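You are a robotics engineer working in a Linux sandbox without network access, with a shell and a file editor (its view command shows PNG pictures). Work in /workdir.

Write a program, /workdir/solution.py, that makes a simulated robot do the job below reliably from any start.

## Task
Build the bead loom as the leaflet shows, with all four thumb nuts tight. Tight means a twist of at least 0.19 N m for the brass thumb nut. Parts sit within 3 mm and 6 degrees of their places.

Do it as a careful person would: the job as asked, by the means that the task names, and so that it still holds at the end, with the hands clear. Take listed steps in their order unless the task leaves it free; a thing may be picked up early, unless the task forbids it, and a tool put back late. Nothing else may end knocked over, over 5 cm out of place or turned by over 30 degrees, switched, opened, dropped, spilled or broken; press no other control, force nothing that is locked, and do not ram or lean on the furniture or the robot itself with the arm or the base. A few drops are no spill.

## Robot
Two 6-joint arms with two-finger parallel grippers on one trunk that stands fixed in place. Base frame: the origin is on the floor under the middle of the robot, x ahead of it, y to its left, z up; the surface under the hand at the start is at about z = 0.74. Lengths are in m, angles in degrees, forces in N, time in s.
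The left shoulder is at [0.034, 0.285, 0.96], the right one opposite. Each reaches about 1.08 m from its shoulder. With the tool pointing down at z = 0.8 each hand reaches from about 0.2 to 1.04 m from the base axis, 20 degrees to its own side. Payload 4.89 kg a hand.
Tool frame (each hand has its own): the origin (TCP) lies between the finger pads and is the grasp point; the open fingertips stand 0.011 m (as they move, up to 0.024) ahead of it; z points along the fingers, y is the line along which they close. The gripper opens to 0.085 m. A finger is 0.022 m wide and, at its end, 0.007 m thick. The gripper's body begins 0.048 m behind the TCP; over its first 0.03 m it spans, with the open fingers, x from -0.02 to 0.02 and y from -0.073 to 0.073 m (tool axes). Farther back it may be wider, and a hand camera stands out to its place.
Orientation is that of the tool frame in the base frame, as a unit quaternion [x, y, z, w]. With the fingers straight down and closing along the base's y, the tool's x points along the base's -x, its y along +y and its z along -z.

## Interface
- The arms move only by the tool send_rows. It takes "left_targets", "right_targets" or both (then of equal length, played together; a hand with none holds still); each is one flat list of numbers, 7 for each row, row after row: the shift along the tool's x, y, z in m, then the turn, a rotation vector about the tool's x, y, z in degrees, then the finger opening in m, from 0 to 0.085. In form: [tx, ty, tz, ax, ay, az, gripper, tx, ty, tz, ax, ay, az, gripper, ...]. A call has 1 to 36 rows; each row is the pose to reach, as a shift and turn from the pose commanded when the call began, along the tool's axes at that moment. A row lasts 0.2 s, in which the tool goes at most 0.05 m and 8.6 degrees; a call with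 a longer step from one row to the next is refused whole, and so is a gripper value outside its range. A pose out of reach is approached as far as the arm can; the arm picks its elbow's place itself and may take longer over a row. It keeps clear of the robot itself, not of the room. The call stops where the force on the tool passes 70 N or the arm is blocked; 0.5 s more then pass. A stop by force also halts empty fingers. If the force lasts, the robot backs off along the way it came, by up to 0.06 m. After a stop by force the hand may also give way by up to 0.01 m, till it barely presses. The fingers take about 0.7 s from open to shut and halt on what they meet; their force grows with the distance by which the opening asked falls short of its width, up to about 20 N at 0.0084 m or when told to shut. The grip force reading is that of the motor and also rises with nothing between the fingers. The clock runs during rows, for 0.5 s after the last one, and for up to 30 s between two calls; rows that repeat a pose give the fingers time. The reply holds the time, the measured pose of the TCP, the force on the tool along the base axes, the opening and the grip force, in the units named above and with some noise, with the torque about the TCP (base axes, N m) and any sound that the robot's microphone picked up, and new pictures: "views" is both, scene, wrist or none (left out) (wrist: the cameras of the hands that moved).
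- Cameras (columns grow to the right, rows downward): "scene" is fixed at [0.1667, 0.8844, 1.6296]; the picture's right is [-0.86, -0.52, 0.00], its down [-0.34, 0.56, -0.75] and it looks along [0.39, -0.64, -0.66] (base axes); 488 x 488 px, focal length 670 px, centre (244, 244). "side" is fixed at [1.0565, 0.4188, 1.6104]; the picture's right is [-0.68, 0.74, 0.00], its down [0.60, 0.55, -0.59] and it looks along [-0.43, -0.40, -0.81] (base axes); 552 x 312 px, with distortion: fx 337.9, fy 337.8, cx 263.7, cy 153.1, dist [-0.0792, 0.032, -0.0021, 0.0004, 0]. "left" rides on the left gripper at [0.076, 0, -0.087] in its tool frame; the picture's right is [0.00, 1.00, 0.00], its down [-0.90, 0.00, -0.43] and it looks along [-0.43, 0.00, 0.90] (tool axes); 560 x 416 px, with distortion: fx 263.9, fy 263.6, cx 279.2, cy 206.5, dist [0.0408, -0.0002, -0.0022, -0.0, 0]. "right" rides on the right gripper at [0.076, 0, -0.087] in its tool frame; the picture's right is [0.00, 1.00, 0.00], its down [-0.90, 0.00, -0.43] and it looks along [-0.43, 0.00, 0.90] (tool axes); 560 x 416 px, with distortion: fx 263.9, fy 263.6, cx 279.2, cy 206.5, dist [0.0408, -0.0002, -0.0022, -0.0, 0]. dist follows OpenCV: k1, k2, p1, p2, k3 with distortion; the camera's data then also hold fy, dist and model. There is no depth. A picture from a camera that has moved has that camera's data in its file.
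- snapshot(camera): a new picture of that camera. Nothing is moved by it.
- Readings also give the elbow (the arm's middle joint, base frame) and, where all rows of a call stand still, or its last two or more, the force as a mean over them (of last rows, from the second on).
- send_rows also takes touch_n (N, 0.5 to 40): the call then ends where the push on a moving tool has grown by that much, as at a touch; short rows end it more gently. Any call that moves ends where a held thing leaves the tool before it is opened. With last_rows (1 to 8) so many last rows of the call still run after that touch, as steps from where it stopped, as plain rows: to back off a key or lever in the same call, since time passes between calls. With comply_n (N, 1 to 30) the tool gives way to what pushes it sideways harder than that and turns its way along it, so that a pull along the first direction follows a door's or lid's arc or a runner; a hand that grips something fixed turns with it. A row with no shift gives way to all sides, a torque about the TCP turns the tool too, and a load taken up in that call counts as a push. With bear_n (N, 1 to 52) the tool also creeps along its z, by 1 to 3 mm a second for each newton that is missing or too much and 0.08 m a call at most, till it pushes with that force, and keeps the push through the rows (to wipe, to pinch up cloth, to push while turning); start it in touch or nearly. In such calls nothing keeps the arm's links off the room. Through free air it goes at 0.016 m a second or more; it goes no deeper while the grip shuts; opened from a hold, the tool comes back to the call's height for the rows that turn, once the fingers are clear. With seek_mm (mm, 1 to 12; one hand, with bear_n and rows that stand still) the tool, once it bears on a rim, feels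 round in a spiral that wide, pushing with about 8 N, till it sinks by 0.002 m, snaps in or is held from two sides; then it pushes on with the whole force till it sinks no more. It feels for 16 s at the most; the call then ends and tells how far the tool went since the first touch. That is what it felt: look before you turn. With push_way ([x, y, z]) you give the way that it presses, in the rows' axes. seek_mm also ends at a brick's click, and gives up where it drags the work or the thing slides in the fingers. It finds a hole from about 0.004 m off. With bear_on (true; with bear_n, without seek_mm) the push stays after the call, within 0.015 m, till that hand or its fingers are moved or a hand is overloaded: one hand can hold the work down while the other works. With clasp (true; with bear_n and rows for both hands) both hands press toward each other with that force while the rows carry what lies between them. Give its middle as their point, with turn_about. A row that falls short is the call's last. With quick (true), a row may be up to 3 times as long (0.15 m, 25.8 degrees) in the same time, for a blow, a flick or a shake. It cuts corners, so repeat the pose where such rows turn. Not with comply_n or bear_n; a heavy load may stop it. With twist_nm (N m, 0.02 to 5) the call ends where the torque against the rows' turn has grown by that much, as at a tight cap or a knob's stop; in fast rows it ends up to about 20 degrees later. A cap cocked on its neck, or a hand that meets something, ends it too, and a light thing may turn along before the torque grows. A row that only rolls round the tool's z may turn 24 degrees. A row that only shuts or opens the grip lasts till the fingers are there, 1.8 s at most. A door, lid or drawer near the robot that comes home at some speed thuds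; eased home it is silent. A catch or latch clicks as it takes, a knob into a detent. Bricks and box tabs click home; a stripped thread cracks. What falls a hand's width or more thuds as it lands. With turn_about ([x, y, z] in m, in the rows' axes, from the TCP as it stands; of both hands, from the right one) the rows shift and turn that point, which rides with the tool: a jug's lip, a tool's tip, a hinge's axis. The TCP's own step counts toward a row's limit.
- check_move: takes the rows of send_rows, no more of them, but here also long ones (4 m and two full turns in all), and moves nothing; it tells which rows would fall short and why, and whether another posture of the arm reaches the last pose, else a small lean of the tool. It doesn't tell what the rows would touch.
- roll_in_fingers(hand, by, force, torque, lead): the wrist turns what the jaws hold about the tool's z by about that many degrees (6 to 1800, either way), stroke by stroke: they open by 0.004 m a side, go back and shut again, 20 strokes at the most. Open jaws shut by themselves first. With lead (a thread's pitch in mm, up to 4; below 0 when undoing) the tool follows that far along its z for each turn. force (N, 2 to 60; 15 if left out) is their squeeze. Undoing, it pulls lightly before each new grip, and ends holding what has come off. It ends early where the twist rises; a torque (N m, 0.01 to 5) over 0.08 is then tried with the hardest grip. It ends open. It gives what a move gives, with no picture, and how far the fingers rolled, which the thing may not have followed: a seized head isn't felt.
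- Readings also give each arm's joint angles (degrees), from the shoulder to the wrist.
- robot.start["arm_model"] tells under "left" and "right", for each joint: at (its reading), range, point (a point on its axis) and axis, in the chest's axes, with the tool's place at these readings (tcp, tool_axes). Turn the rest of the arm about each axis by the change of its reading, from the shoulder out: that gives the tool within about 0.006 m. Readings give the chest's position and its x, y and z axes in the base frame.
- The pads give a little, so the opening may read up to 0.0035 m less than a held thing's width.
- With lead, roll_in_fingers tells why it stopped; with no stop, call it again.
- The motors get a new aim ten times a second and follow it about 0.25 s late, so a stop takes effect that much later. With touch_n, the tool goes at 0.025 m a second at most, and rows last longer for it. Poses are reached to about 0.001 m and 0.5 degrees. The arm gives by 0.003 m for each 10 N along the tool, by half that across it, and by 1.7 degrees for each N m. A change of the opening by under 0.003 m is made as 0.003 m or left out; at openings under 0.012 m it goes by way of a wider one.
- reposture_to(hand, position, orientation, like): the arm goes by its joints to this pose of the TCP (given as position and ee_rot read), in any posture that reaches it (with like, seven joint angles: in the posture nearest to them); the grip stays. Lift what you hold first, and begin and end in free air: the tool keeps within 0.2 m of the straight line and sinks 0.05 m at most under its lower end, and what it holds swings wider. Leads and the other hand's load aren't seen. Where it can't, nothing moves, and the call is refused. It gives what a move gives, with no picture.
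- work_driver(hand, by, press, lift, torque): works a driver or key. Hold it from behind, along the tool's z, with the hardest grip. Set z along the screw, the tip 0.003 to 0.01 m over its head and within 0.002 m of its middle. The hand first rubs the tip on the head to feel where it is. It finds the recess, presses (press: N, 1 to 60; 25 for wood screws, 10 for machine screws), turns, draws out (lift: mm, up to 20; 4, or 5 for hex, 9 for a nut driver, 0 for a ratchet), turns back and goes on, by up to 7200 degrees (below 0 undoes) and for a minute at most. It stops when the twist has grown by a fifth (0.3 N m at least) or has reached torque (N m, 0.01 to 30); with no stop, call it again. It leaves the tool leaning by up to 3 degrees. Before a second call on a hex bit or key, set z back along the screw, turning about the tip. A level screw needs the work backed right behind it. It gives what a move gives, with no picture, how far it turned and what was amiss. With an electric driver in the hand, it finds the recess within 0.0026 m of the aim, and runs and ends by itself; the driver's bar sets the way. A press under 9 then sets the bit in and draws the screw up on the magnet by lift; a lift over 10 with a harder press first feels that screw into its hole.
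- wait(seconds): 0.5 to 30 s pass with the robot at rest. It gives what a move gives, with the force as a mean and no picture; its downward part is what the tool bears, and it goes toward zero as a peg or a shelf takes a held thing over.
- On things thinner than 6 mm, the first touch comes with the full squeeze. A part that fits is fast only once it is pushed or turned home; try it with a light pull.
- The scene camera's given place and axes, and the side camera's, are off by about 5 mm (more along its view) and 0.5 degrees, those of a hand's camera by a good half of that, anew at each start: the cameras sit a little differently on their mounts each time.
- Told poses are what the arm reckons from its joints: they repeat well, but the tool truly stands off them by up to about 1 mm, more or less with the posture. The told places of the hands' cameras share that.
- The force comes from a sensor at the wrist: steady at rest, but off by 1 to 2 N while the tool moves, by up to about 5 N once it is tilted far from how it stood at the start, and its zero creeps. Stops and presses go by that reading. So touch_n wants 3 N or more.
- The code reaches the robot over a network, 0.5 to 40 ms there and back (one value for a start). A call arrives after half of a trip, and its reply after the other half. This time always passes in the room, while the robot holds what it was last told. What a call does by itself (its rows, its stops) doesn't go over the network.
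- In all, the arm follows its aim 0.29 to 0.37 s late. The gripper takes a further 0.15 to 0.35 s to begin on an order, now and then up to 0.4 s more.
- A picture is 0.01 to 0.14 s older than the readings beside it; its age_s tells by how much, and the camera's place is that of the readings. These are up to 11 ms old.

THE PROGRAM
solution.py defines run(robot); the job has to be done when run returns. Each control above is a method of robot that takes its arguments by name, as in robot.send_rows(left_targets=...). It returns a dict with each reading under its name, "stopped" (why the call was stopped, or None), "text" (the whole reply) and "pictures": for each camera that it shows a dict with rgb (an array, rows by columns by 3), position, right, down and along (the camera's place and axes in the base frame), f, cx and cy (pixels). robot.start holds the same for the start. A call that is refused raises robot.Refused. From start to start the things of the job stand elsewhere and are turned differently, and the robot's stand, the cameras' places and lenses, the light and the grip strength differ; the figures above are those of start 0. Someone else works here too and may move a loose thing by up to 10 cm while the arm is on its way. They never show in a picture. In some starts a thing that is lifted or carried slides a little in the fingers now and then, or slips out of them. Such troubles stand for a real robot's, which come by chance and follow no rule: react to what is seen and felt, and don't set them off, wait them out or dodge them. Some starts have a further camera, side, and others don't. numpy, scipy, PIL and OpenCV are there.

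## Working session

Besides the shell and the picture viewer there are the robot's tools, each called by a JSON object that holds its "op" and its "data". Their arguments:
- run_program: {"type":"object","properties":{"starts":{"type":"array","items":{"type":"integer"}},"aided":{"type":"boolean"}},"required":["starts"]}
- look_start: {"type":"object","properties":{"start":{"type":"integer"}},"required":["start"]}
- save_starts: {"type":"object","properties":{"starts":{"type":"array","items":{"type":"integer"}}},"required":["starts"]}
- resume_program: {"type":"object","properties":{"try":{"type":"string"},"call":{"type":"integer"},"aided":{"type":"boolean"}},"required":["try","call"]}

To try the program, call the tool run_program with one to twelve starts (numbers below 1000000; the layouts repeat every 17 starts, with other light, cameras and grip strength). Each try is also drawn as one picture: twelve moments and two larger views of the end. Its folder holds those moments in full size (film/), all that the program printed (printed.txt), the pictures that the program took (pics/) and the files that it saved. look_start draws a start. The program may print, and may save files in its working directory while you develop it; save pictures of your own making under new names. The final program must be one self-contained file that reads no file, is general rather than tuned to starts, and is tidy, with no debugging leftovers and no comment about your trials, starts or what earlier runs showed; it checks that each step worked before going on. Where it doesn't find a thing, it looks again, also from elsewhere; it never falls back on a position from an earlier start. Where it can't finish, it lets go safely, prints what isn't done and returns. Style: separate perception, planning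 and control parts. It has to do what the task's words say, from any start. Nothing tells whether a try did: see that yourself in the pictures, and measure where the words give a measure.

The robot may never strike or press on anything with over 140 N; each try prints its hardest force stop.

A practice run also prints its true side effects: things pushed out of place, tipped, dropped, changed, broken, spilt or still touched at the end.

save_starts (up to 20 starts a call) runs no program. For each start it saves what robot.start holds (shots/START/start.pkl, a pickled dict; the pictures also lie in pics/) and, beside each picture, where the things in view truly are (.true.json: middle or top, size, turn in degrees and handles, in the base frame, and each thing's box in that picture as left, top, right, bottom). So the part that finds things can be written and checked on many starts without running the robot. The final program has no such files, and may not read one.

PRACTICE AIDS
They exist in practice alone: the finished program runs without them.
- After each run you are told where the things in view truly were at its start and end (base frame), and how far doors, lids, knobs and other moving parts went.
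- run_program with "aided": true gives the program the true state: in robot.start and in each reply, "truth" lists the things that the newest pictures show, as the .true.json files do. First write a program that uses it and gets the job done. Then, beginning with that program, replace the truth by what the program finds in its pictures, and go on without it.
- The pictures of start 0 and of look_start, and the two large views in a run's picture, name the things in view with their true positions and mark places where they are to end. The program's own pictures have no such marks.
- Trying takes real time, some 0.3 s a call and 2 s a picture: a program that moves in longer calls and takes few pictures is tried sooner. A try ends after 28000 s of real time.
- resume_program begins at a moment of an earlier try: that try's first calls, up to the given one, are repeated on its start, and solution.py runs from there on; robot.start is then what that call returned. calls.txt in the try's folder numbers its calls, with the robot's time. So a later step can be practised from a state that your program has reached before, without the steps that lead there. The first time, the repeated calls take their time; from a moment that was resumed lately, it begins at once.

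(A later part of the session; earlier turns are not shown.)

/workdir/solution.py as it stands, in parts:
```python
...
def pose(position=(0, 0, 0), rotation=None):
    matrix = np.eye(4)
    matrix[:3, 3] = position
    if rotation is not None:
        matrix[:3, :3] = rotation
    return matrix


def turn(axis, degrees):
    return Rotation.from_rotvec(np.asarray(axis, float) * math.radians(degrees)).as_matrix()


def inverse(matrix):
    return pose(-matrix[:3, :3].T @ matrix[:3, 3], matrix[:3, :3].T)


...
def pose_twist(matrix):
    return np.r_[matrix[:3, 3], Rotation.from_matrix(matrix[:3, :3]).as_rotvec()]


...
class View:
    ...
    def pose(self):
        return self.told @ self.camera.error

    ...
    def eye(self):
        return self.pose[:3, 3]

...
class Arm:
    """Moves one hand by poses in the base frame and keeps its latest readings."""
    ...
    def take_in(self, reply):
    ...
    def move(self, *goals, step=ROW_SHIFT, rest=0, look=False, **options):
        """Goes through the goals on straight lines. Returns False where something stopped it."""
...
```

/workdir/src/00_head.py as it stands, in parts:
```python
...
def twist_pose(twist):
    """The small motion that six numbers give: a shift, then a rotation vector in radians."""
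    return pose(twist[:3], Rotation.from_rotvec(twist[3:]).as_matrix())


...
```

```bash
cd /workdir && cat dev/e4.py && cat runs/006_start16/printed.txt | cut -c1-220 | head -150
```

```text
import pickle
def facing(yaw): return turn(Z, yaw) @ np.diag([-1.0, 1, -1])
def run(robot):
    A = {s: Arm(robot, s) for s in ('left', 'right')}; L, R = A['left'], A['right']
    get = lambda n: [pose(np.array(x['centre']) * 1000, turn(Z, x['yaw'])) for x in robot.start['truth'] if x['name'] == n]
    base = Thing(BASE, lifted(get('loom base')[0], -43)); byaw = heading(base.pose[:3, 0])
    park = {'left': pose((450, 450, 1000), facing(0)), 'right': pose((450, -450, 1000), facing(0))}
    out = []
    def log(a, tag):
        print(f"{tag:10s} t={a.reply['time_s']:.0f}", (place(inverse(base.pose), a.tool[:3, 3])).round(2), 'F', a.force, 'T', a.reply[a.side + '_ft_torque'], 'w', a.opening, (a.stopped or '')[:70])
    def keep(a, tag, things): out.append((tag, a.side, a.reply['pictures'][a.side], a.opening, a.camera.error.copy(), [(t.shape.name, t.pose.copy()) for t in things]))
    zs = {}
    for a in (R, L):
        (L if a is R else R).move(park['left' if a is R else 'right'])
        V = []
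        for yaw in (-80, 80, 0):
            Rm = facing(yaw); a.move(pose(base.position + Rm @ (30, 0, 0) + 165 * Z, Rm), rest=1, look=True, opening=35 if yaw == 0 else 85); V.append(a.view)
        print('calib', calibrate(a.camera, V, base), base.position); balance_colours(a.camera, V, base); zs[a.side] = base.position[2]
    placed = []
    def rise(a, z=890): a.move(lifted(a.tool, max(0, z - a.tool[2, 3])))
    def pick(a, t, yaw, width, tipz, opening):
        Rm = facing(yaw); G = lambda: pose((*t.position[:2], tipz(t) + fingertip(width)), Rm)
        a.move(pose((*t.position[:2], 890), Rm), lifted(G(), 45), opening=opening, rest=1, look=True)
        t.pose = lifted(t.pose, zs[a.side] - 740.5)
        q = fit(t, [a.view], spread=looseness((10, 10, .2), (.02, .02, 20)))
        ax = t.pose[:3, 2] if t.shape in BARS else t.pose[:3, 0]
        if t.shape is not NUT: Rm = facing(yaw + wrap(heading(ax) - yaw, 90))
        a.move(lifted(G(), 25), G(), step=15, rest=1); print('  err', np.round(a.error(G()), 2)); a.settle(G()); print('  err', np.round(a.error(G()), 2))
        a.grip(0, look=True); log(a, 'grip')
        H0 = inverse(a.tool) @ t.pose
        q2 = fit(t, [a.view], spread=BETWEEN_PADS, axes=a.tool[:3, :3]); H = inverse(a.tool) @ t.pose; keep(a, 'held', [t])
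        d = pose_twist(H @ inverse(H0)); print('  pick', t.shape.name, round(q, 2), round(q2, 2), H0[:3, 3].round(2), H[:3, 3].round(2), np.degrees(d[3:]).round(2))
        rise(a); return H0
    def put(a, t, H, seat, clear, first):
        goal = lambda: base.pose @ seat @ inverse(H)
        top = lifted(goal(), clear); a.move(lifted(top, max(0, 890 - top[2, 3])), top, rest=1, look=True)
        base.pose[2, 3] = zs[a.side]; t.pose = a.tool @ H; b0 = base.position.copy()
        q = fit(base, [a.view], [t] + placed, looseness((10, 10, .1), (.02, .02, 20)))
        q2 = fit(t, [a.view], spread=BETWEEN_PADS, axes=a.tool[:3, :3]); H1 = inverse(a.tool) @ t.pose; keep(a, 'hover', [t, base])
        print('  hover', round(q, 2), (base.position - b0).round(2), round(q2, 2), (H1 - H)[:3, 3].round(2), np.degrees(pose_twist(H1 @ inverse(H))[3:]).round(2))
        a.settle(lifted(goal(), clear)); log(a, 'above')
        z = lambda: round(place(inverse(base.pose), place(a.tool, H[:3, 3]))[2] - seat[2, 3], 2)
        a.move(lifted(goal(), clear - first), step=2, touch_n=4); log(a, f'in {z()}')
        if t.shape is not NUT:
            a.move(lifted(goal(), -4), step=4, touch_n=8); log(a, f'down {z()}')
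        t.pose = base.pose @ seat
    def free(a, t, opening):
        a.grip(opening); a.move(lifted(a.tool, 50), step=20, rest=1, look=True); placed.append(t)
        q = fit(t, [a.view], [base], looseness((3, 3, 3), (.02, .02, 3))); keep(a, 'after', [t, base])
        print('  after', round(q, 2), (inverse(base.pose) @ t.pose)[:3, 3].round(2)); rise(a)
    try:
        for T, stud in zip(get('loom cheek'), STUDS[::-1]):
            t = Thing(CHEEK, T); H = pick(L, t, heading(T[:3, 0]), 14, lambda t: t.position[2] + 3, 32)
            put(L, t, H, pose((*stud, POCKET_FLOOR + 23)), 74, 12); free(L, t, 24)
        L.move(park['left'])
        t = Thing(DISH, get('bead dish')[0]); H = pick(R, t, 0, 50, lambda t: t.position[2] - 3, 66)
        put(R, t, H, pose((0, 0, RECESS_FLOOR + 9)), 20, 12); free(R, t, 60)
        for name, shape, off in (('spring bar', SPRING, -19), ('warp roller', ROLLER, 19)):
            for T, end in zip(get(name), (-1, 1)):
                t = Thing(shape, T @ pose(rotation=turn(X, 90))); w = 14 if shape is SPRING else 22
                H = pick(R, t, 0, w, lambda t: t.position[2] - 7, w + 12)
                seat = pose((end * (105 + off), 0, POCKET_FLOOR + 37), turn(X, 90))
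                put(R, t, H, seat, 22, 16); free(R, t, w + 7)
        R.move(park['right'])
        for T, stud in zip(get('axle keeper'), STUDS[::-1]):
            t = Thing(KEEPER, T); H = pick(L, t, heading(T[:3, 0]), 14, lambda t: t.position[2] - 1.5, 32)
            put(L, t, H, pose((*stud, POCKET_FLOOR + 48.5)), 30, 14); free(L, t, 24)
        L.move(park['left'])
    finally:
        pickle.dump(out, open('out.pkl', 'wb'))
calib 0.9644004170300421 [557.75968894 -56.11530361 740.43885952]
calib 0.9490151240983244 [557.60204742 -55.75775831 739.48959128]
  err [0.28 0.18]
  err [0.65 0.18]
grip       t=38 [-248.7    25.89   55.03] F [0.1 0.1 0.1] T [-0.03, -0.01, 0.0] w 14.0 
  pick cheek 0.81 0.64 [-0.05 -0.3  26.92] [-0.21 -0.09 26.76] [0.08 0.47 0.01]
  hover 0.96 [ 0.08 -0.28 -0.04] 0.1 [-1.4   0.04 -0.54] [ 0.01 -5.99  0.02]
above      t=45 [105.31  39.51 140.43] F [ 0.   0.4 -0.1] T [-0.07, -0.01, 0.0] w 0.0 
in 62.11   t=48 [105.26  40.71 128.03] F [-0.5  0.4  0.5] T [-0.05, -0.07, 0.01] w 0.0 
down 43.91 t=50 [104.56  40.76 109.83] F [-0.1  0.4  1.6] T [-0.03, 0.0, 0.0] w 0.0 stopped in row 8 (left hand): the force on the tool changed by as much
  after 0.32 [105.07  40.16  34.42]
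  err [0.27 0.33]
  err [0.76 0.46]
grip       t=63 [-231.67   79.94   54.79] F [-0.2  0.4  0.3] T [-0.06, -0.04, 0.01] w 14.0 
  pick cheek 0.78 0.6 [ 0.4   0.92 26.6 ] [ 0.35  0.43 26.08] [-0.12  0.69 -0.43]
  hover 0.96 [0.1  0.17 0.02] 0.68 [-0.65 -0.56  0.11] [-0.22  0.25 -0.19]
above      t=70 [104.81 -41.19 139.05] F [-0.3 -0.4 -0.1] T [0.04, -0.05, 0.0] w 14.0 
in 62.14   t=72 [105.37 -40.33 127.75] F [-0.2  0.2  0. ] T [0.01, 0.0, 0.03] w 14.0 
down 3.84  t=76 [104.99 -40.18  69.45] F [-0.9  2.8  1. ] T [0.06, 0.03, 0.01] w 14.0 stopped in row 17 (left hand): the force on the tool changed by as muc
  after 0.71 [103.97 -40.63  44.  ]
  err [0.52 0.13]
  err [0.4  0.54]
grip       t=90 [-214.55  135.85   55.44] F [-0.3  0.2  0.3] T [-0.04, -0.05, 0.01] w 14.0 
  pick cheek 0.81 0.6 [-6.90e-01  2.00e-02  2.74e+01] [-0.91 -0.04 27.55] [-0.03  0.42  0.11]
  hover 0.88 [-0.01  0.07 -0.04] 0.72 [-0.61 -0.06  0.57] [-0.06  0.31  0.13]
above      t=97 [-105.57   40.22  140.17] F [-0.1  0.3  0.2] T [-0.04, -0.02, 0.01] w 14.0 
in 62.57   t=99 [-105.68   40.16  128.97] F [-0.4  0.1  0.5] T [0.0, -0.06, 0.01] w 14.0 
down 4.18  t=103 [-105.28   40.12   70.58] F [-0.4  2.3 -0.4] T [-0.04, -0.04, 0.01] w 14.0 stopped in row 17 (left hand): the force on the tool changed by as muc
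  after 0.68 [-106.13   39.44   44.21]
  err [1.28 0.24]
  err [0.41 0.56]
grip       t=116 [-196.55  191.04   56.19] F [-0.3  0.2 -0.3] T [-0.02, -0.06, 0.0] w 14.0 
  pick cheek 0.8 0.66 [ 0.14  0.03 28.09] [-0.18 -0.14 28.16] [-0.03  0.23  0.02]
  hover 0.71 [-0.31 -0.09 -0.05] 0.6 [-1.02 -0.2   4.54] [-0.06  3.47 -0.13]
above      t=123 [-104.77  -40.81  140.38] F [-0.2  0.2 -0.3] T [-0.03, -0.04, 0.0] w 14.0 
in 62.0    t=124 [-105.2   -40.32  129.08] F [-0.3  0.3  0.1] T [-0.06, -0.04, 0.02] w 14.0 
down 6.49  t=128 [-104.83  -40.14   73.58] F [0.3 0.2 0.4] T [-0.07, -0.04, 0.01] w 14.0 stopped in row 17 (left hand): the force on the tool changed by as muc
  after 0.63 [-104.89  -40.22   41.58]
  err [0.75 0.33]
  err [0.58 0.45]
grip       t=145 [ 320.94 -192.71   34.43] F [ 0.2 -0.6  0.3] T [0.09, 0.03, 0.0] w 50.0 
  pick dish 0.86 0.48 [-0.73  0.17 18.42] [-0.47 -0.02 18.64] [-0.12  0.4   0.32]
  hover 0.86 [ 0.51 -0.63 -0.07] 0.51 [-0.86 -0.14  1.13] [-0.01  0.38 -0.05]
above      t=152 [-1.58 -0.61 65.05] F [ 0.2  0.  -0.2] T [0.01, 0.01, 0.01] w 50.0 
in 8.34    t=154 [-0.49 -0.07 53.75] F [0.2 0.3 0.2] T [-0.04, 0.02, 0.0] w 50.0 
down 0.24  t=156 [-0.45  0.56 45.65] F [-0.1  0.   0.8] T [0.01, -0.09, 0.02] w 50.0 stopped in row 4 (right hand): the force on the tool changed by as muc
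  after 0.9 [-0.87  0.11 27.97]
  err [0.61 0.37]
  err [0.69 0.37]
grip       t=170 [284.93 -54.87  40.01] F [ 0.2 -0.7  0. ] T [0.1, 0.01, -0.01] w 14.0 
  pick spring bar 0.7 0.53 [-0.06  0.3  18.02] [-1.14 -0.06 19.13] [ 0.   -0.62 -0.08]
  hover 0.86 [-0.2  0.3 -0. ] 0.57 [-3.67 -0.29  5.29] [ 0.01 -3.19 -0.31]
above      t=178 [-8.618e+01 -2.000e-02  9.285e+01] F [-0.2 -0.9 -0.4] T [0.13, -0.03, -0.01] w 14.0 
in 6.33    t=180 [-85.51   0.26  77.35] F [ 0.2 -0.1  0.3] T [0.02, 0.03, 0.0] w 14.0 
down 1.93  t=181 [-85.59   0.29  72.95] F [0.1 0.1 1.7] T [0.07, -0.04, 0.02] w 14.0 stopped in row 3 (right hand): the force on the tool changed by as muc
  after 0.62 [-85.26   1.7   52.89]
  err [0.54 0.29]
  err [0.45 0.29]
grip       t=196 [366.92 -86.16  38.7 ] F [-0.2  0.1  0. ] T [0.0, -0.01, 0.01] w 14.0 
  pick spring bar 0.63 0.52 [ 0.57 -0.12 16.65] [ 0.44 -0.12 16.49] [-0.    0.35 -0.06]
  hover 0.82 [-0.16 -0.02  0.08] 0.53 [-4.09  0.16  6.14] [ 0.   -3.59 -0.03]
above      t=203 [86.12  0.47 92.09] F [ 0.1 -0.1 -0.7] T [0.03, 0.0, -0.02] w 13.6 
in 5.84    t=205 [85.8   0.39 75.49] F [ 0.  -0.2 -0.1] T [0.05, -0.01, 0.0] w 14.0 
down -1.96 t=206 [85.75  1.05 67.69] F [-0.5  1.8  4.1] T [0.05, 0.15, -0.08] w 14.0 
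  after 0.4 [85.04  0.47 50.83]
  err [0.56 0.22]
  err [0.87 0.22]
grip       t=220 [243.38 -37.45  39.42] F [ 0.1 -0.9  0.7] T [0.07, -0.05, 0.01] w 22.0 
  pick roller 0.71 0.64 [-0.38 -0.82 17.83] [-0.98 -0.16 19.02] [0.   0.15 0.11]
  hover 0.88 [ 0.13  0.22 -0.01] 0.68 [-1.06  0.76  1.57] [-0.   -0.48  0.09]
above      t=227 [-124.72   -0.73   92.35] F [ 0.1  0.  -0.1] T [-0.01, 0.0, 0.0] w 22.0 
in 6.43    t=230 [-124.85   -0.57   77.25] F [ 0.  -1.4  0. ] T [0.1, -0.07, 0.03] w 22.0 
down 2.23  t=231 [-124.75   -0.61   73.05] F [-0.2 -1.   0.5] T [0.04, -0.05, 0.02] w 22.0 stopped in row 3 (right hand): the force on the tool changed by as muc
  after 0.74 [-124.81    0.5    54.  ]
  err [0.5  0.46]
  err [0.96 0.4 ]
grip       t=245 [326.68 -70.    39.25] F [0.1 0.  0. ] T [0.06, 0.03, 0.0] w 22.0 
  pick roller 0.73 0.6 [-0.72  0.53 17.32] [-0.54  0.19 17.62] [-0.    0.66 -0.17]
  hover 0.92 [-0.2   0.    0.07] 0.57 [ 0.63 -0.34 -0.25] [-0.    0.91 -0.16]
above      t=252 [124.96  -0.55  92.03] F [-0.1 -0.5 -0.5] T [0.08, -0.02, 0.0] w 22.0 
in 6.1     t=254 [124.02  -0.29  76.42] F [-0.1 -0.7  0. ] T [0.09, -0.02, 0.01] w 22.0 
down -1.71 t=256 [124.46  -0.57  68.63] F [-0.5 -0.2  3.8] T [0.07, 0.07, 0.0] w 22.0 
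  after 0.39 [123.83   0.67  50.55]
  err [0.42 0.17]
  err [0.37 0.12]
grip       t=273 [-338.8    53.99   33.74] F [-0.2  0.4  0.5] T [-0.06, -0.03, 0.01] w 14.0 
  pick keeper 0.52 0.4 [-0.3   0.55 22.77] [-5.200e-01  1.000e-02  2.263e+01] [-0.05  2.13  0.13]
  hover 0.81 [0.25 0.15 0.02] 0.41 [-0.63 -0.52  0.33] [-0.05  1.84  0.04]
above      t=280 [105.48  40.07 117.85] F [-0.2 -0.1  0.2] T [0.02, -0.04, 0.02] w 14.0 
in 15.67   t=283 [104.69  39.09 102.94] F [0.2 0.3 0.7] T [-0.04, 0.01, 0.01] w 14.0 
down -3.72 t=284 [104.54  40.    83.54] F [-0.2  0.4  0.6] T [-0.06, -0.03, 0.01] w 14.0 
  after 0.3 [105.84  39.1   63.7 ]
  err [0.63 0.41]
  err [0.75 0.26]
grip       t=298 [-320.38  109.33   35.05] F [0.  0.  0.4] T [0.01, 0.0, 0.01] w 14.0 
  pick keeper 0.46 0.36 [ 0.37 -0.47 23.09] [-0.07 -0.07 23.41] [0.04 1.69 0.23]
  hover 0.8 [-0.07 -0.09  0.08] 0.37 [-1.3   0.35  1.34] [0.03 1.52 0.08]
above      t=306 [105.12 -39.94 117.71] F [0.  0.1 0.2] T [0.01, 0.0, 0.01] w 14.0 
in 16.12   t=309 [105.04 -39.38 103.71] F [0. 0. 0.] T [0.0, -0.01, 0.01] w 14.0 
down 2.92  t=310 [106.   -39.43  90.51] F [0.  0.2 2.9] T [0.01, -0.03, 0.02] w 14.0 stopped in row 6 (left hand): the force on the tool changed by as much
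  after 0.38 [105.1  -39.98  68.56]
  err [0.7  0.19]
  err [0.44 0.37]
grip       t=325 [-302.53  164.     34.32] F [0.1 0.4 0.5] T [-0.05, 0.01, 0.01] w 14.0 
  pick keeper 0.49 0.34 [ 0.67 -0.19 22.4 ] [ 0.79 -0.08 22.21] [0.01 1.58 0.12]
  hover 0.79 [-0.16  0.08  0.01] 0.28 [ 1.98 -0.15 -3.39] [0.   4.61 0.08]
above      t=332 [-104.18   41.24  116.26] F [-0.6 -0.3  0.6] T [0.04, -0.08, 0.01] w 14.0 
in 16.66   t=334 [-104.07   39.8   103.56] F [-0.3  0.1  0.6] T [-0.02, -0.04, 0.02] w 14.0 
down 1.76  t=336 [-104.3    39.68   88.66] F [-0.5 -0.1  1.5] T [-0.04, -0.07, 0.01] w 14.0 stopped in row 6 (left hand): the force on the tool changed by as much
  after 0.52 [-104.37   39.93   63.64]
  err [0.47 0.37]
  err [0.79 0.17]
grip       t=349 [-286.83  219.64   34.61] F [-0.5 -0.5  0.5] T [0.09, -0.09, 0.0] w 14.0 
  pick keeper 0.5 0.34 [-1.080e+00  2.000e-02  2.265e+01] [-1.18 -0.05 23.08] [-0.01  2.03 -0.15]
  hover 0.65 [-0.23 -0.08  0.03] 0.38 [ 0.33 -0.05 -0.09] [-0.    2.29 -0.21]
above      t=356 [-105.59  -39.77  117.16] F [-0.3 -0.5 -0.1] T [0.07, -0.05, 0.0] w 14.0 
in 15.81   t=358 [-105.82  -39.9   102.96] F [-0.3 -0.3  0.5] T [0.03, -0.06, 0.01] w 14.0 
down 2.01  t=360 [-105.99  -39.83   89.16] F [-0.1 -0.2  1.5] T [0.01, -0.08, 0.0] w 14.0 stopped in row 5 (left hand): the force on the tool changed by as much
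  after 0.48 [-104.44  -39.94   63.98]
```

```bash
cd /workdir && head -40 runs/006_start16/calls.txt | cut -c1-330; ls runs/006_start16; cat dev/lib.py; cat tmp/common.py
```

```text
1 2.3 s send_rows
2 5.2 s send_rows
3 10.3 s send_rows
4 13.4 s send_rows
5 16.3 s send_rows
6 19.7 s send_rows
7 24.8 s send_rows
8 27.7 s send_rows
9 31.4 s send_rows
10 33.1 s send_rows
11 34.1 s send_rows
12 35.2 s send_rows
13 36.3 s send_rows
14 38.2 s send_rows
15 39.4 s send_rows
16 42.1 s send_rows
17 43.2 s send_rows
18 44.3 s send_rows
19 45.4 s send_rows
20 47.5 s send_rows
21 49.6 s send_rows
22 51.3 s send_rows
23 52.7 s send_rows
24 53.6 s send_rows
25 56.5 s send_rows
26 58.2 s send_rows
27 59.3 s send_rows
28 60.4 s send_rows
29 61.5 s send_rows
30 63.2 s send_rows
31 64.5 s send_rows
32 67.2 s send_rows
33 68.3 s send_rows
34 69.4 s send_rows
35 70.5 s send_rows
36 72.3 s send_rows
37 76.5 s send_rows
38 78.1 s send_rows
39 79.6 s send_rows
40 80.5 s send_rows
calls.txt
film
film.png
out.pkl
pics
printed.txt
solution.py
import math, pickle, json, time
import numpy as np
import cv2
from scipy.spatial.transform import Rotation as Rot

def down(yaw=0.0, pitch=0.0):
    return Rot.from_euler('z', yaw, degrees=True).as_matrix() @ Rot.from_euler('y', -pitch, degrees=True).as_matrix() @ np.diag([-1.0, 1.0, -1.0])

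class Arm:
    def __init__(s, robot, hand):
        s.robot, s.hand = robot, hand
        r = robot.start
        s.p = np.array(r[hand + '_position'], float)
        s.R = Rot.from_quat(r[hand + '_ee_rot']).as_matrix()
        s.g = min(0.085, r[hand + '_grip_width'])
        s.last = r
    def rows(s, p, R, g, step=0.045, turn=8.0, hold=0):
        d = s.R.T @ (np.array(p) - s.p)
        rv = Rot.from_matrix(s.R.T @ R).as_rotvec(degrees=True)
        n = max(1, math.ceil(np.linalg.norm(d) / step), math.ceil(np.linalg.norm(rv) / turn))
        out = []
        for k in list(range(1, n + 1)) + [n] * hold:
            out += [float(x) for x in d * k / n] + [float(x) for x in rv * k / n] + [float(g)]
        return out
    def go(s, p=None, R=None, g=None, step=0.045, turn=8.0, hold=0, **kw):
        p = s.p if p is None else np.array(p, float)
        R = s.R if R is None else R
        g = s.g if g is None else g
        r = s.robot.send_rows(**{s.hand + '_targets': s.rows(p, R, g, step, turn, hold)}, **kw)
        s.p, s.R, s.g, s.last = p, R, g, r
        if r['stopped']:
            print('stopped', r['stopped'])
            s.p = np.array(r[s.hand + '_position'], float)
        return r
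    def look(s, target, dist, yaw=0.0, pitch=0.0):
        R = down(yaw, pitch)
        cam = np.array(target) - R @ np.array([-0.43, 0, 0.903]) * dist
        return s.go(cam - R @ np.array([0.076, 0, -0.087]), R, hold=1, views='wrist')
import pickle, sys, glob, json, time
sys.path.insert(0,'/workdir/tmp'); from mont import mont
for f in sorted(glob.glob('/workdir/src/*.py')): exec(compile(open(f).read(),f,'exec'))
np.set_printoptions(precision=2,suppress=True,linewidth=170)
def draw(view,things,others=(),box=None,z=3,pad=12,hand=True):
    E=[Edges(t,view,([view.hand] if hand else [])+[o for o in others if o is not t]).measure(2) for t in things]
    uv=np.vstack([e.pixels for e in E]+[view.project(np.array([t.position for t in things]))])
    if box is None: box=np.r_[np.clip(uv.min(0)-pad,0,view.size-20),np.maximum(uv.max(0)+pad,20)].astype(int)
    box=np.array(box)
    im=cv2.resize(view.rgb[box[1]:box[3],box[0]:box[2],::-1],None,fx=z,fy=z,interpolation=cv2.INTER_CUBIC)
    for e in E:
        for p,a in zip((e.pixels-box[:2]+.5)*z-.5,e.agreement()): cv2.circle(im,(int(p[0]*16),int(p[1]*16)),int(8+3*z),(0,255,0) if a>.5 else (255,0,255),-1,cv2.LINE_AA,4)
    return im
def truth(s,name): return [pose(np.array(t['centre'])*1000,turn(Z,t['yaw'])) for t in json.load(open(f'/workdir/shots/{s}/pics/000_side.true.json'))['things'] if t['name']==name]
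```

```bash
cd /workdir && cat > build.sh <<'E'
#!/bin/bash
cat /workdir/src/*.py "$@" > /workdir/solution.py
E
chmod +x build.sh
cat > dev/e5.py <<'E'
def facing(yaw): return turn(Z, yaw) @ np.diag([-1.0, 1, -1])
def run(robot):
    a = Arm(robot, 'left'); f = open('log.txt', 'w')
    P = pose((600, 100, 880), facing(10))
    a.move(P, rest=1, look=True)
    print(a.reply['text'], file=f); print({k: v for k, v in a.reply['pictures']['left'].items() if k != 'rgb'}, file=f)
    cmd = np.zeros(3); ref = a.tool.copy()
    def rep(tag):
        e = pose_twist(inverse(ref) @ a.tool)
        print(tag, 'cmd', cmd.round(2), 'meas', e[:3].round(2), 'diff', (e[:3] - cmd).round(2), 'rot', np.degrees(e[3:]).round(2), a.reply['left_joint angles'], a.reply['time_s'], file=f)
    def rows(shifts, **o):
        nonlocal cmd
        r = []
        for s in shifts: r += [*(np.array(s) / 1000).tolist(), 0, 0, 0, 0.085]
        a.take_in(robot.send_rows(left_targets=r, **o)); cmd = cmd + shifts[-1]
    for k in range(4):
        a.take_in(robot.wait(seconds=0.5 * 2 ** k)); rep('wait')
    for k in range(3):
        rows([np.zeros(3)]); rep('still')
    for ax in range(3):
        for sg in (1, -1):
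            for k in range(6):
                rows([sg * 0.3 * np.eye(3)[ax]]); rep(f'step{ax}')
    for ax in range(3):
        for sg in (1, -1, -1, 1):
            rows([sg * 10 * np.eye(3)[ax] * k / 3 for k in (1, 2, 3)]); rep(f'big{ax}')
            a.take_in(robot.wait(seconds=1)); rep('  wait')
    for k in range(8):
        rows([np.array([0, 0, 1.0]) * j for j in (1, 2)], touch_n=5); rep('down')
    for k in range(4):
        rows([np.array([0, 0, -4.0])]); rep('up')
    f.close()
E
./build.sh dev/e5.py
```

```text
(no output)
```

{"op": "run_program", "data": {"starts": [16], "aided": true}}

```text
start 16: the program ran to its end; ended at 92 s after 80 calls; force stops 0; side effects: none; picture: runs/007_start16/film.png
truly, at the start (base frame, m): loom base middle [0.557, -0.056, 0.783], turned -69.0 degrees; loom cheek middle [0.492, 0.185, 0.769], turned -86.0 degrees; axle keeper middle [0.486, 0.279, 0.753], turned -86.0 degrees; loom cheek middle [0.549, 0.189, 0.769], turned -86.0 degrees; axle keeper middle [0.544, 0.282, 0.753], turned -86.0 degrees; loom cheek middle [0.607, 0.192, 0.769], turned -86.0 degrees; axle keeper middle [0.602, 0.286, 0.753], turned -86.0 degrees; loom cheek middle [0.665, 0.196, 0.769], turned -86.0 degrees; axle keeper middle [0.659, 0.29, 0.753], turned -86.0 degrees; warp roller middle [0.61, -0.298, 0.762], turned -90.0 degrees; spring bar middle [0.61, -0.342, 0.762], turned -90.0 degrees; warp roller middle [0.61, -0.386, 0.762], turned -90.0 degrees; spring bar middle [0.61, -0.43, 0.762], turned -90.0 degrees; bead dish middle [0.494, -0.425, 0.755], turned 0.0 degrees; brass thumb nut middle [0.452, -0.342, 0.753], turned 18.0 degrees; brass thumb nut middle [0.643, -0.487, 0.748], turned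 -103.0 degrees
truly, at the end (base frame, m): loom base middle [0.557, -0.056, 0.783], turned -69.0 degrees; loom cheek middle [0.492, 0.185, 0.769], turned -86.0 degrees; axle keeper middle [0.486, 0.279, 0.753], turned -86.0 degrees; loom cheek middle [0.549, 0.189, 0.769], turned -86.0 degrees; axle keeper middle [0.544, 0.282, 0.753], turned -86.0 degrees; loom cheek middle [0.607, 0.192, 0.769], turned -86.0 degrees; axle keeper middle [0.602, 0.286, 0.753], turned -86.0 degrees; loom cheek middle [0.665, 0.196, 0.769], turned -86.0 degrees; axle keeper middle [0.659, 0.29, 0.753], turned -86.0 degrees; warp roller middle [0.61, -0.298, 0.762], turned -90.0 degrees; spring bar middle [0.61, -0.342, 0.762], turned -90.0 degrees; warp roller middle [0.61, -0.386, 0.762], turned -90.0 degrees; spring bar middle [0.61, -0.43, 0.762], turned -90.0 degrees; bead dish middle [0.494, -0.425, 0.755], turned 0.0 degrees; brass thumb nut middle [0.452, -0.342, 0.753], turned 18.0 degrees; brass thumb nut middle [0.643, -0.487, 0.748], turned -103.0 degrees
```

```bash
cd /workdir && cut -c1-400 runs/007_start16/log.txt | sed 's/  */ /g'
```

```text
time_s: 1.7
left_position: [0.5995, 0.0989, 0.8808]
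left_ee_rot: [-0.084, 0.996, -0.001, 0.0]
left_wrist_force: [-0.5, 0.3, 0.7]
left_ft_torque: [-0.06, -0.07, 0.02]
left_grip_width: 0.0852
left_grasp_force: 0.0
left_joint angles: [18.4, 26.2, 0.0, 97.7, 123.9, 89.9, 28.1]
left_elbow: [0.2362, 0.354, 1.3409]
right_position: [0.5172, -0.217, 1.0693]
right_ee_rot: [0.0, 1.0, 0.0, -0.001]
right_wrist_force: [0.8, -0.2, 0.6]
right_ft_torque: [0.04, 0.12, 0.0]
right_grip_width: 0.0852
right_grasp_force: 0.1
right_joint angles: [8.4, -0.4, 0.0, 101.2, 100.8, 90.0, 8.4]
right_elbow: [0.056, -0.413, 1.3851]
left joints allow a turn about the tool's z of: [200.0, -140.0]
chest position: [-0.0, -0.0, 0.9602]
chest axes: [[1.0, -0.0001, 0.0001], [0.0001, 1.0, -0.0001], [-0.0001, 0.0001, 1.0]]
{'position': array([0.5249, 0.0866, 0.967 ]), 'right': array([-1.680e-01, 9.858e-01, -3.000e-04]), 'down': array([0.8896, 0.1518, 0.4307]), 'along': array([ 0.4247, 0.0722, -0.9025]), 'f': 263.9, 'cx': 279.2, 'cy': 206.5, 'fy': 263.6, 'dist': array([ 0.0408, -0.0002, -0.0022, -0. , 0. ]), 'model': 'radial', 'age_s': 0.017}
wait cmd [0. 0. 0.] meas [-0.12 0.08 -0.2 ] diff [-0.12 0.08 -0.2 ] rot [0.21 0.04 0.03] [18.4, 26.2, 0.0, 97.7, 124.0, 89.9, 28.1] 2.7
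wait cmd [0. 0. 0.] meas [-0.12 0.08 -0.1 ] diff [-0.12 0.08 -0.1 ] rot [0.21 0.04 0.03] [18.4, 26.2, 0.0, 97.7, 123.9, 89.9, 28.1] 4.3
wait cmd [0. 0. 0.] meas [-0.12 0.08 -0.1 ] diff [-0.12 0.08 -0.1 ] rot [0.21 0.04 0.03] [18.4, 26.2, 0.0, 97.7, 123.9, 89.9, 28.1] 6.8
wait cmd [0. 0. 0.] meas [-0.12 0.08 -0.1 ] diff [-0.12 0.08 -0.1 ] rot [0.21 0.04 0.03] [18.4, 26.2, 0.0, 97.7, 123.9, 89.9, 28.1] 11.3
still cmd [0. 0. 0.] meas [-0.12 0.08 -0.1 ] diff [-0.12 0.08 -0.1 ] rot [0.21 0.04 0.03] [18.4, 26.2, 0.0, 97.7, 123.9, 89.9, 28.1] 12.2
still cmd [0. 0. 0.] meas [-0.12 0.08 -0.1 ] diff [-0.12 0.08 -0.1 ] rot [0.21 0.04 0.03] [18.4, 26.2, 0.0, 97.7, 123.9, 89.9, 28.1] 13.1
still cmd [0. 0. 0.] meas [-0.12 0.08 -0.1 ] diff [-0.12 0.08 -0.1 ] rot [0.21 0.04 0.03] [18.4, 26.2, 0.0, 97.7, 124.0, 89.9, 28.1] 14.0
step0 cmd [0.3 0. 0. ] meas [-0.12 0.08 -0.1 ] diff [-0.42 0.08 -0.1 ] rot [0.21 0.04 0.03] [18.4, 26.2, 0.0, 97.7, 124.0, 89.9, 28.1] 14.8
step0 cmd [0.6 0. 0. ] meas [-0.12 0.08 -0.1 ] diff [-0.72 0.08 -0.1 ] rot [0.21 0.04 0.03] [18.4, 26.2, 0.0, 97.7, 123.9, 89.9, 28.1] 15.7
step0 cmd [0.9 0. 0. ] meas [ 0.92 -0.05 -0. ] diff [ 0.02 -0.05 -0. ] rot [0.21 0.04 0.03] [18.4, 26.1, 0.0, 97.8, 124.0, 89.9, 28.1] 16.6
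step0 cmd [1.2 0. 0. ] meas [ 0.82 -0.06 -0.1 ] diff [-0.38 -0.06 -0.1 ] rot [0.21 0.04 0.03] [18.4, 26.1, 0.0, 97.8, 124.0, 89.9, 28.1] 17.5
step0 cmd [1.5 0. 0. ] meas [ 0.92 -0.05 -0.1 ] diff [-0.58 -0.05 -0.1 ] rot [0.21 0.04 0.03] [18.4, 26.1, 0.0, 97.8, 124.0, 89.9, 28.1] 18.4
step0 cmd [1.8 0. 0. ] meas [ 1.89 0.83 -0. ] diff [ 0.09 0.83 -0. ] rot [0.21 0.04 0.03] [18.4, 26.0, 0.0, 98.0, 124.1, 89.9, 28.1] 19.3
step0 cmd [1.5 0. 0. ] meas [1.9 0.73 0.1 ] diff [0.4 0.73 0.1 ] rot [0.21 0.04 0.03] [18.4, 26.0, 0.0, 98.0, 124.1, 89.9, 28.1] 20.1
step0 cmd [1.2 0. 0. ] meas [ 0.79 0.74 -0.1 ] diff [-0.41 0.74 -0.1 ] rot [0.21 0.04 0.03] [18.4, 26.1, 0.0, 97.9, 124.0, 89.9, 28.1] 21.0
step0 cmd [0.9 0. 0. ] meas [ 0.88 0.76 -0. ] diff [-0.02 0.76 -0. ] rot [0.21 0.04 0.03] [18.4, 26.1, 0.0, 97.9, 124.0, 89.9, 28.1] 21.9
step0 cmd [0.6 0. 0. ] meas [ 0.88 0.76 -0. ] diff [ 0.28 0.76 -0. ] rot [0.21 0.04 0.03] [18.4, 26.1, 0.0, 97.9, 124.0, 89.9, 28.1] 22.8
step0 cmd [0.3 0. 0. ] meas [-0.15 0.89 -0.2 ] diff [-0.45 0.89 -0.2 ] rot [0.21 0.04 0.03] [18.3, 26.1, 0.0, 97.8, 124.0, 89.9, 28.0] 23.7
step0 cmd [-0. 0. 0.] meas [-0.15 0.89 -0.1 ] diff [-0.15 0.89 -0.1 ] rot [0.21 0.04 0.03] [18.3, 26.1, 0.0, 97.8, 124.0, 89.9, 28.0] 24.6
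step1 cmd [-0. 0.3 0. ] meas [-0.15 0.89 -0.2 ] diff [-0.15 0.59 -0.2 ] rot [0.21 0.04 0.03] [18.3, 26.1, 0.0, 97.8, 124.0, 89.9, 28.0] 25.4
step1 cmd [-0. 0.6 0. ] meas [-0.15 0.89 -0.2 ] diff [-0.15 0.29 -0.2 ] rot [0.21 0.04 0.03] [18.3, 26.1, 0.0, 97.8, 124.0, 89.9, 28.0] 26.3
step1 cmd [-0. 0.9 0. ] meas [-0.15 0.89 -0.1 ] diff [-0.15 -0.01 -0.1 ] rot [0.21 0.04 0.03] [18.3, 26.1, 0.0, 97.8, 124.0, 89.9, 28.0] 27.2
step1 cmd [-0. 1.2 0. ] meas [-0.06 2.12 -0.2 ] diff [-0.06 0.92 -0.2 ] rot [0.21 0.04 0.03] [18.2, 26.0, 0.0, 97.9, 124.0, 89.9, 27.9] 28.1
step1 cmd [-0. 1.5 0. ] meas [-0.04 2.02 -0.3 ] diff [-0.04 0.52 -0.3 ] rot [0.21 0.04 0.03] [18.2, 26.0, 0.0, 97.9, 124.0, 89.9, 28.0] 29.0
step1 cmd [-0. 1.8 0. ] meas [-0.04 2.02 -0.3 ] diff [-0.04 0.22 -0.3 ] rot [0.21 0.04 0.03] [18.2, 26.0, 0.0, 97.9, 124.0, 89.9, 28.0] 29.9
step1 cmd [-0. 1.5 0. ] meas [-0.04 2.02 -0.3 ] diff [-0.04 0.52 -0.3 ] rot [0.21 0.04 0.03] [18.2, 26.0, 0.0, 97.9, 124.0, 89.9, 28.0] 30.7
step1 cmd [-0. 1.2 0. ] meas [-0.04 2.02 -0.3 ] diff [-0.04 0.82 -0.3 ] rot [0.21 0.04 0.03] [18.2, 26.0, 0.0, 97.9, 124.0, 89.9, 28.0] 31.6
step1 cmd [-0. 0.9 0. ] meas [-0.04 2.02 -0.3 ] diff [-0.04 1.12 -0.3 ] rot [0.21 0.04 0.03] [18.2, 26.0, 0.0, 97.9, 124.0, 89.9, 28.0] 32.5
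step1 cmd [-0. 0.6 0. ] meas [-0.15 0.89 -0.1 ] diff [-0.15 0.29 -0.1 ] rot [0.21 0.04 0.03] [18.3, 26.1, 0.0, 97.8, 124.0, 89.9, 28.0] 33.4
step1 cmd [-0. 0.3 0. ] meas [-0.15 0.89 -0.1 ] diff [-0.15 0.59 -0.1 ] rot [0.21 0.04 0.03] [18.3, 26.1, 0.0, 97.8, 124.0, 89.9, 28.0] 34.3
step1 cmd [-0. -0. 0.] meas [-0.15 0.89 -0.1 ] diff [-0.15 0.89 -0.1 ] rot [0.21 0.04 0.03] [18.3, 26.1, 0.0, 97.8, 124.0, 89.9, 28.0] 35.1
step2 cmd [-0. -0. 0.3] meas [-0.15 0.89 -0.1 ] diff [-0.15 0.89 -0.4 ] rot [0.21 0.04 0.03] [18.3, 26.1, 0.0, 97.8, 124.0, 89.9, 28.0] 36.0
step2 cmd [-0. -0. 0.6] meas [-0.12 0.69 0.7 ] diff [-0.12 0.69 0.1 ] rot [0.21 0.04 0.03] [18.3, 26.2, 0.0, 97.8, 124.1, 89.9, 28.0] 36.9
step2 cmd [-0. -0. 0.9] meas [-0.12 0.69 0.7 ] diff [-0.12 0.69 -0.2 ] rot [0.21 0.04 0.03] [18.3, 26.2, 0.0, 97.8, 124.1, 89.9, 28.0] 37.8
step2 cmd [-0. -0. 1.2] meas [-0.12 0.69 0.7 ] diff [-0.12 0.69 -0.5 ] rot [0.21 0.04 0.03] [18.3, 26.2, 0.0, 97.8, 124.1, 89.9, 28.0] 38.7
step2 cmd [-0. -0. 1.5] meas [-0.13 0.79 1.8 ] diff [-0.13 0.79 0.3 ] rot [0.21 0.04 0.03] [18.3, 26.3, 0.0, 97.9, 124.2, 89.9, 28.0] 39.6
step2 cmd [-0. -0. 1.8] meas [-0.13 0.79 1.8 ] diff [-0.13 0.79 -0. ] rot [0.21 0.04 0.03] [18.3, 26.3, 0.0, 97.9, 124.2, 89.9, 28.0] 40.5
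step2 cmd [-0. -0. 1.5] meas [-0.13 0.79 1.8 ] diff [-0.13 0.79 0.3 ] rot [0.21 0.04 0.03] [18.3, 26.3, 0.0, 97.9, 124.2, 89.9, 28.0] 41.3
step2 cmd [-0. -0. 1.2] meas [-0.13 0.79 1.8 ] diff [-0.13 0.79 0.6 ] rot [0.21 0.04 0.03] [18.3, 26.3, 0.0, 97.9, 124.2, 89.9, 28.0] 42.2
step2 cmd [-0. -0. 0.9] meas [-0.13 0.79 0.7 ] diff [-0.13 0.79 -0.2 ] rot [0.21 0.04 0.03] [18.3, 26.2, 0.0, 97.8, 124.1, 89.9, 28.0] 43.1
step2 cmd [-0. -0. 0.6] meas [-0.13 0.79 0.7 ] diff [-0.13 0.79 0.1 ] rot [0.21 0.04 0.03] [18.3, 26.2, 0.0, 97.8, 124.1, 89.9, 28.0] 44.0
step2 cmd [-0. -0. 0.3] meas [-0.13 0.79 0.8 ] diff [-0.13 0.79 0.5 ] rot [0.21 0.04 0.03] [18.3, 26.2, 0.0, 97.8, 124.1, 89.9, 28.0] 44.9
step2 cmd [-0. -0. -0.] meas [-0.12 0.69 -0.3 ] diff [-0.12 0.69 -0.3 ] rot [0.21 0.04 0.03] [18.3, 26.1, 0.0, 97.8, 124.0, 89.9, 28.0] 45.8
big0 cmd [10. -0. -0.] meas [ 9.89 0.88 -0.1 ] diff [-0.11 0.88 -0.1 ] rot [0.21 0.04 0.03] [18.8, 25.3, 0.0, 99.2, 124.5, 89.9, 28.5] 47.0
 wait cmd [10. -0. -0.] meas [ 9.89 0.88 -0.1 ] diff [-0.11 0.88 -0.1 ] rot [0.21 0.04 0.03] [18.8, 25.3, 0.0, 99.1, 124.5, 89.9, 28.5] 48.5
big0 cmd [ 0. -0. -0.] meas [-0.22 0.67 -0.6 ] diff [-0.22 0.67 -0.6 ] rot [0.21 0.04 0.03] [18.3, 26.1, 0.0, 97.8, 124.0, 89.9, 28.0] 49.8
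 wait cmd [ 0. -0. -0.] meas [-0.02 0.71 -0.4 ] diff [-0.02 0.71 -0.4 ] rot [0.21 0.04 0.03] [18.3, 26.1, 0.0, 97.8, 124.0, 89.9, 28.0] 51.4
big0 cmd [-10. -0. -0.] meas [-10.72 0.4 0.1 ] diff [-0.72 0.4 0.1 ] rot [0.1 0.03 0.03] [17.9, 27.1, 0.0, 96.2, 123.4, 89.9, 27.6] 52.6
 wait cmd [-10. -0. -0.] meas [-10.6 0.32 0. ] diff [-0.6 0.32 0. ] rot [0.21 0.04 0.03] [17.9, 27.1, 0.0, 96.3, 123.4, 89.9, 27.6] 54.2
big0 cmd [ 0. -0. -0.] meas [ 0.39 0.68 -0.4 ] diff [ 0.39 0.68 -0.4 ] rot [0.21 0.04 0.03] [18.4, 26.1, 0.0, 97.8, 124.0, 89.9, 28.1] 55.5
 wait cmd [ 0. -0. -0.] meas [ 0.26 0.86 -0.3 ] diff [ 0.26 0.86 -0.3 ] rot [0.21 0.04 0.03] [18.3, 26.1, 0.0, 97.8, 124.0, 89.9, 28.1] 57.0
big1 cmd [ 0. 10. -0.] meas [-0.11 10.74 0.4 ] diff [-0.11 0.74 0.4 ] rot [0.21 0.04 0.03] [17.5, 25.4, 0.0, 99.0, 124.5, 89.8, 27.2] 58.2
 wait cmd [ 0. 10. -0.] meas [1.000e-02 1.065e+01 4.000e-01] diff [0.01 0.65 0.4 ] rot [0.21 0.04 0.03] [17.5, 25.4, 0.0, 99.0, 124.5, 89.9, 27.2] 59.8
big1 cmd [ 0. 0. -0.] meas [-0.53 0.72 0.1 ] diff [-0.53 0.72 0.1 ] rot [0.1 0.03 0.03] [18.3, 26.2, 0.0, 97.7, 124.0, 89.9, 28.0] 61.1
 wait cmd [ 0. 0. -0.] meas [-0.46 0.94 0.2 ] diff [-0.46 0.94 0.2 ] rot [0.21 0.04 0.03] [18.3, 26.2, 0.0, 97.8, 124.0, 89.9, 28.0] 62.6
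big1 cmd [ 0. -10. -0.] meas [-0.11 -9.45 0.3 ] diff [-0.11 0.55 0.3 ] rot [0.1 0.03 0.03] [19.2, 27.0, 0.0, 96.5, 123.5, 89.9, 28.9] 63.9
 wait cmd [ 0. -10. -0.] meas [-0.11 -9.45 0.2 ] diff [-0.11 0.55 0.2 ] rot [0.21 0.04 0.03] [19.2, 26.9, 0.0, 96.6, 123.6, 89.9, 28.9] 65.4
big1 cmd [ 0. 0. -0.] meas [ 0.2 0.03 -0.1 ] diff [ 0.2 0.03 -0.1 ] rot [0.21 0.04 0.03] [18.4, 26.1, 0.0, 97.8, 124.0, 89.8, 28.1] 66.7
 wait cmd [ 0. 0. -0.] meas [ 0.28 0.15 -0. ] diff [ 0.28 0.15 -0. ] rot [0.21 0.04 0.03] [18.4, 26.2, 0.0, 97.8, 124.0, 89.9, 28.1] 68.2
big2 cmd [ 0. 0. 10.] meas [ 0.3 0.05 10.1 ] diff [0.3 0.05 0.1 ] rot [0.1 0.03 0.03] [18.4, 26.9, 0.0, 98.3, 125.3, 89.9, 28.1] 69.5
 wait cmd [ 0. 0. 10.] meas [ 0.3 0.05 10. ] diff [ 0.3 0.05 -0. ] rot [0.21 0.04 0.03] [18.4, 26.9, 0.0, 98.3, 125.3, 89.9, 28.1] 71.0
big2 cmd [0. 0. 0.] meas [ 0.28 0.15 -0.1 ] diff [ 0.28 0.15 -0.1 ] rot [0.21 0.04 0.03] [18.4, 26.2, 0.0, 97.8, 124.0, 89.9, 28.1] 72.3
 wait cmd [0. 0. 0.] meas [0.28 0.15 0.1 ] diff [0.28 0.15 0.1 ] rot [0.21 0.04 0.03] [18.4, 26.2, 0.0, 97.8, 124.0, 89.9, 28.1] 73.8
big2 cmd [ 0. 0. -10.] meas [ 0.31 -0.05 -9.8 ] diff [ 0.31 -0.05 0.2 ] rot [0.1 0.03 0.03] [18.4, 25.4, 0.0, 97.2, 122.6, 89.9, 28.1] 75.1
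 wait cmd [ 0. 0. -10.] meas [ 0.23 -0.17 -9.9 ] diff [ 0.23 -0.17 0.1 ] rot [0.21 0.04 0.03] [18.4, 25.4, 0.0, 97.2, 122.7, 89.9, 28.1] 76.6
big2 cmd [0. 0. 0.] meas [0.16 0.84 0.1 ] diff [0.16 0.84 0.1 ] rot [0.21 0.04 0.03] [18.3, 26.1, 0.0, 97.8, 124.0, 89.9, 28.0] 77.9
 wait cmd [0. 0. 0.] meas [0.16 0.84 0.1 ] diff [0.16 0.84 0.1 ] rot [0.21 0.04 0.03] [18.3, 26.1, 0.0, 97.8, 124.0, 89.9, 28.0] 79.4
down cmd [0. 0. 2.] meas [0.03 1.02 2. ] diff [ 0.03 1.02 -0. ] rot [0.1 0.03 0.03] [18.3, 26.3, 0.0, 98.0, 124.3, 89.9, 28.0] 80.5
down cmd [0. 0. 4.] meas [0.15 0.94 4. ] diff [ 0.15 0.94 -0. ] rot [0.21 0.04 0.03] [18.3, 26.4, 0.0, 98.1, 124.6, 89.9, 28.0] 81.6
down cmd [0. 0. 6.] meas [0.26 0.86 6.2 ] diff [0.26 0.86 0.2 ] rot [0.21 0.04 0.03] [18.3, 26.6, 0.0, 98.2, 124.8, 89.9, 28.0] 82.7
down cmd [0. 0. 8.] meas [0.1 0.63 7.9 ] diff [ 0.1 0.63 -0.1 ] rot [0.21 0.04 0.03] [18.3, 26.7, 0.0, 98.3, 125.1, 89.9, 28.0] 83.8
down cmd [ 0. 0. 10.] meas [ 0.07 0.82 10. ] diff [ 0.07 0.82 -0. ] rot [0.21 0.04 0.03] [18.3, 26.9, 0.0, 98.4, 125.3, 89.9, 28.0] 84.8
down cmd [ 0. 0. 12.] meas [ 0.28 0.76 12.1 ] diff [0.28 0.76 0.1 ] rot [0.1 0.03 0.03] [18.3, 27.1, 0.0, 98.5, 125.6, 89.9, 28.0] 85.9
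down cmd [ 0. 0. 14.] meas [ 0.27 0.86 14.3 ] diff [0.27 0.86 0.3 ] rot [0.1 0.03 0.03] [18.3, 27.2, 0.0, 98.6, 125.9, 89.9, 28.0] 87.0
down cmd [ 0. 0. 16.] meas [ 0.37 0.88 16.2 ] diff [0.37 0.88 0.2 ] rot [0.21 0.04 0.03] [18.3, 27.4, 0.0, 98.7, 126.1, 89.9, 28.0] 88.1
up cmd [ 0. 0. 12.] meas [ 0.28 0.76 12.3 ] diff [0.28 0.76 0.3 ] rot [0.21 0.04 0.03] [18.3, 27.1, 0.0, 98.5, 125.7, 89.9, 28.0] 89.0
up cmd [0. 0. 8.] meas [0.28 0.76 8. ] diff [ 0.28 0.76 -0. ] rot [0.21 0.04 0.03] [18.3, 26.7, 0.0, 98.3, 125.1, 89.9, 28.1] 89.8
up cmd [0. 0. 4.] meas [0.38 0.78 3.8 ] diff [ 0.38 0.78 -0.2 ] rot [0.21 0.04 0.03] [18.3, 26.4, 0.0, 98.1, 124.5, 89.9, 28.1] 90.7
up cmd [0. 0. 0.] meas [0.01 0.51 0.1 ] diff [0.01 0.51 0.1 ] rot [0.21 0.04 0.03] [18.3, 26.1, 0.0, 97.9, 124.1, 89.9, 28.1] 91.6
```

```bash
cd /workdir && cat > dev/e5.py <<'E'
import pickle
def facing(yaw): return turn(Z, yaw) @ np.diag([-1.0, 1, -1])
def run(robot):
    a = Arm(robot, 'left'); out = []
    P = pose((600, 100, 880), facing(35))
    a.move(P, rest=2, look=True); rng = np.random.default_rng(0)
    cmd = a.tool.copy()
    def rows(tag, tw, n=1, **o):
        nonlocal cmd
        r = []
        for k in range(1, n + 1): r += [*(tw[:3] / 1000 * k / n).tolist(), *(tw[3:] * k / n).tolist(), 0.085]
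        r += r[-7:]
        a.take_in(robot.send_rows(left_targets=r, **o)); cmd = cmd @ twist_pose(np.r_[tw[:3], np.radians(tw[3:])])
        out.append((tag, cmd.copy(), a.tool.copy(), a.reply['left_joint angles']))
    for k in range(40): rows('rand', np.r_[rng.uniform(-1.3, 1.3, 3), 0, 0, 0])
    for ax in range(3):
        for sg in (1,) * 8 + (-1,) * 5: rows(f'rot{ax}', np.r_[0, 0, 0, sg * 0.15 * np.eye(3)[ax]], views='wrist')
    for k in range(12):
        d = np.r_[rng.uniform(-20, 20, 3), 0, 0, rng.uniform(-7, 7)]
        rows('away', d, 2); rows('back', -d, 2)
    pickle.dump(out, open('out.pkl', 'wb'))
E
./build.sh dev/e5.py
```

```text
(no output)
```

{"op": "run_program", "data": {"starts": [16]}}

```text
start 16: the program ran to its end; ended at 119 s after 104 calls; force stops 0; side effects: none; picture: runs/008_start16/film.png
truly, at the start (base frame, m): loom base middle [0.557, -0.056, 0.783], turned -69.0 degrees; loom cheek middle [0.492, 0.185, 0.769], turned -86.0 degrees; axle keeper middle [0.486, 0.279, 0.753], turned -86.0 degrees; loom cheek middle [0.549, 0.189, 0.769], turned -86.0 degrees; axle keeper middle [0.544, 0.282, 0.753], turned -86.0 degrees; loom cheek middle [0.607, 0.192, 0.769], turned -86.0 degrees; axle keeper middle [0.602, 0.286, 0.753], turned -86.0 degrees; loom cheek middle [0.665, 0.196, 0.769], turned -86.0 degrees; axle keeper middle [0.659, 0.29, 0.753], turned -86.0 degrees; warp roller middle [0.61, -0.298, 0.762], turned -90.0 degrees; spring bar middle [0.61, -0.342, 0.762], turned -90.0 degrees; warp roller middle [0.61, -0.386, 0.762], turned -90.0 degrees; spring bar middle [0.61, -0.43, 0.762], turned -90.0 degrees; bead dish middle [0.494, -0.425, 0.755], turned 0.0 degrees; brass thumb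 nut middle [0.452, -0.342, 0.753], turned 18.0 degrees; brass thumb nut middle [0.643, -0.487, 0.748], turned -103.0 degrees
truly, at the end (base frame, m): loom base middle [0.557, -0.056, 0.783], turned -69.0 degrees; loom cheek middle [0.492, 0.185, 0.769], turned -86.0 degrees; axle keeper middle [0.486, 0.279, 0.753], turned -86.0 degrees; loom cheek middle [0.549, 0.189, 0.769], turned -86.0 degrees; axle keeper middle [0.544, 0.282, 0.753], turned -86.0 degrees; loom cheek middle [0.607, 0.192, 0.769], turned -86.0 degrees; axle keeper middle [0.602, 0.286, 0.753], turned -86.0 degrees; loom cheek middle [0.665, 0.196, 0.769], turned -86.0 degrees; axle keeper middle [0.659, 0.29, 0.753], turned -86.0 degrees; warp roller middle [0.61, -0.298, 0.762], turned -90.0 degrees; spring bar middle [0.61, -0.342, 0.762], turned -90.0 degrees; warp roller middle [0.61, -0.386, 0.762], turned -90.0 degrees; spring bar middle [0.61, -0.43, 0.762], turned -90.0 degrees; bead dish middle [0.494, -0.425, 0.755], turned 0.0 degrees; brass thumb nut middle [0.452, -0.342, 0.753], turned 18.0 degrees; brass thumb nut middle [0.643, -0.487, 0.748], turned -103.0 degrees
```

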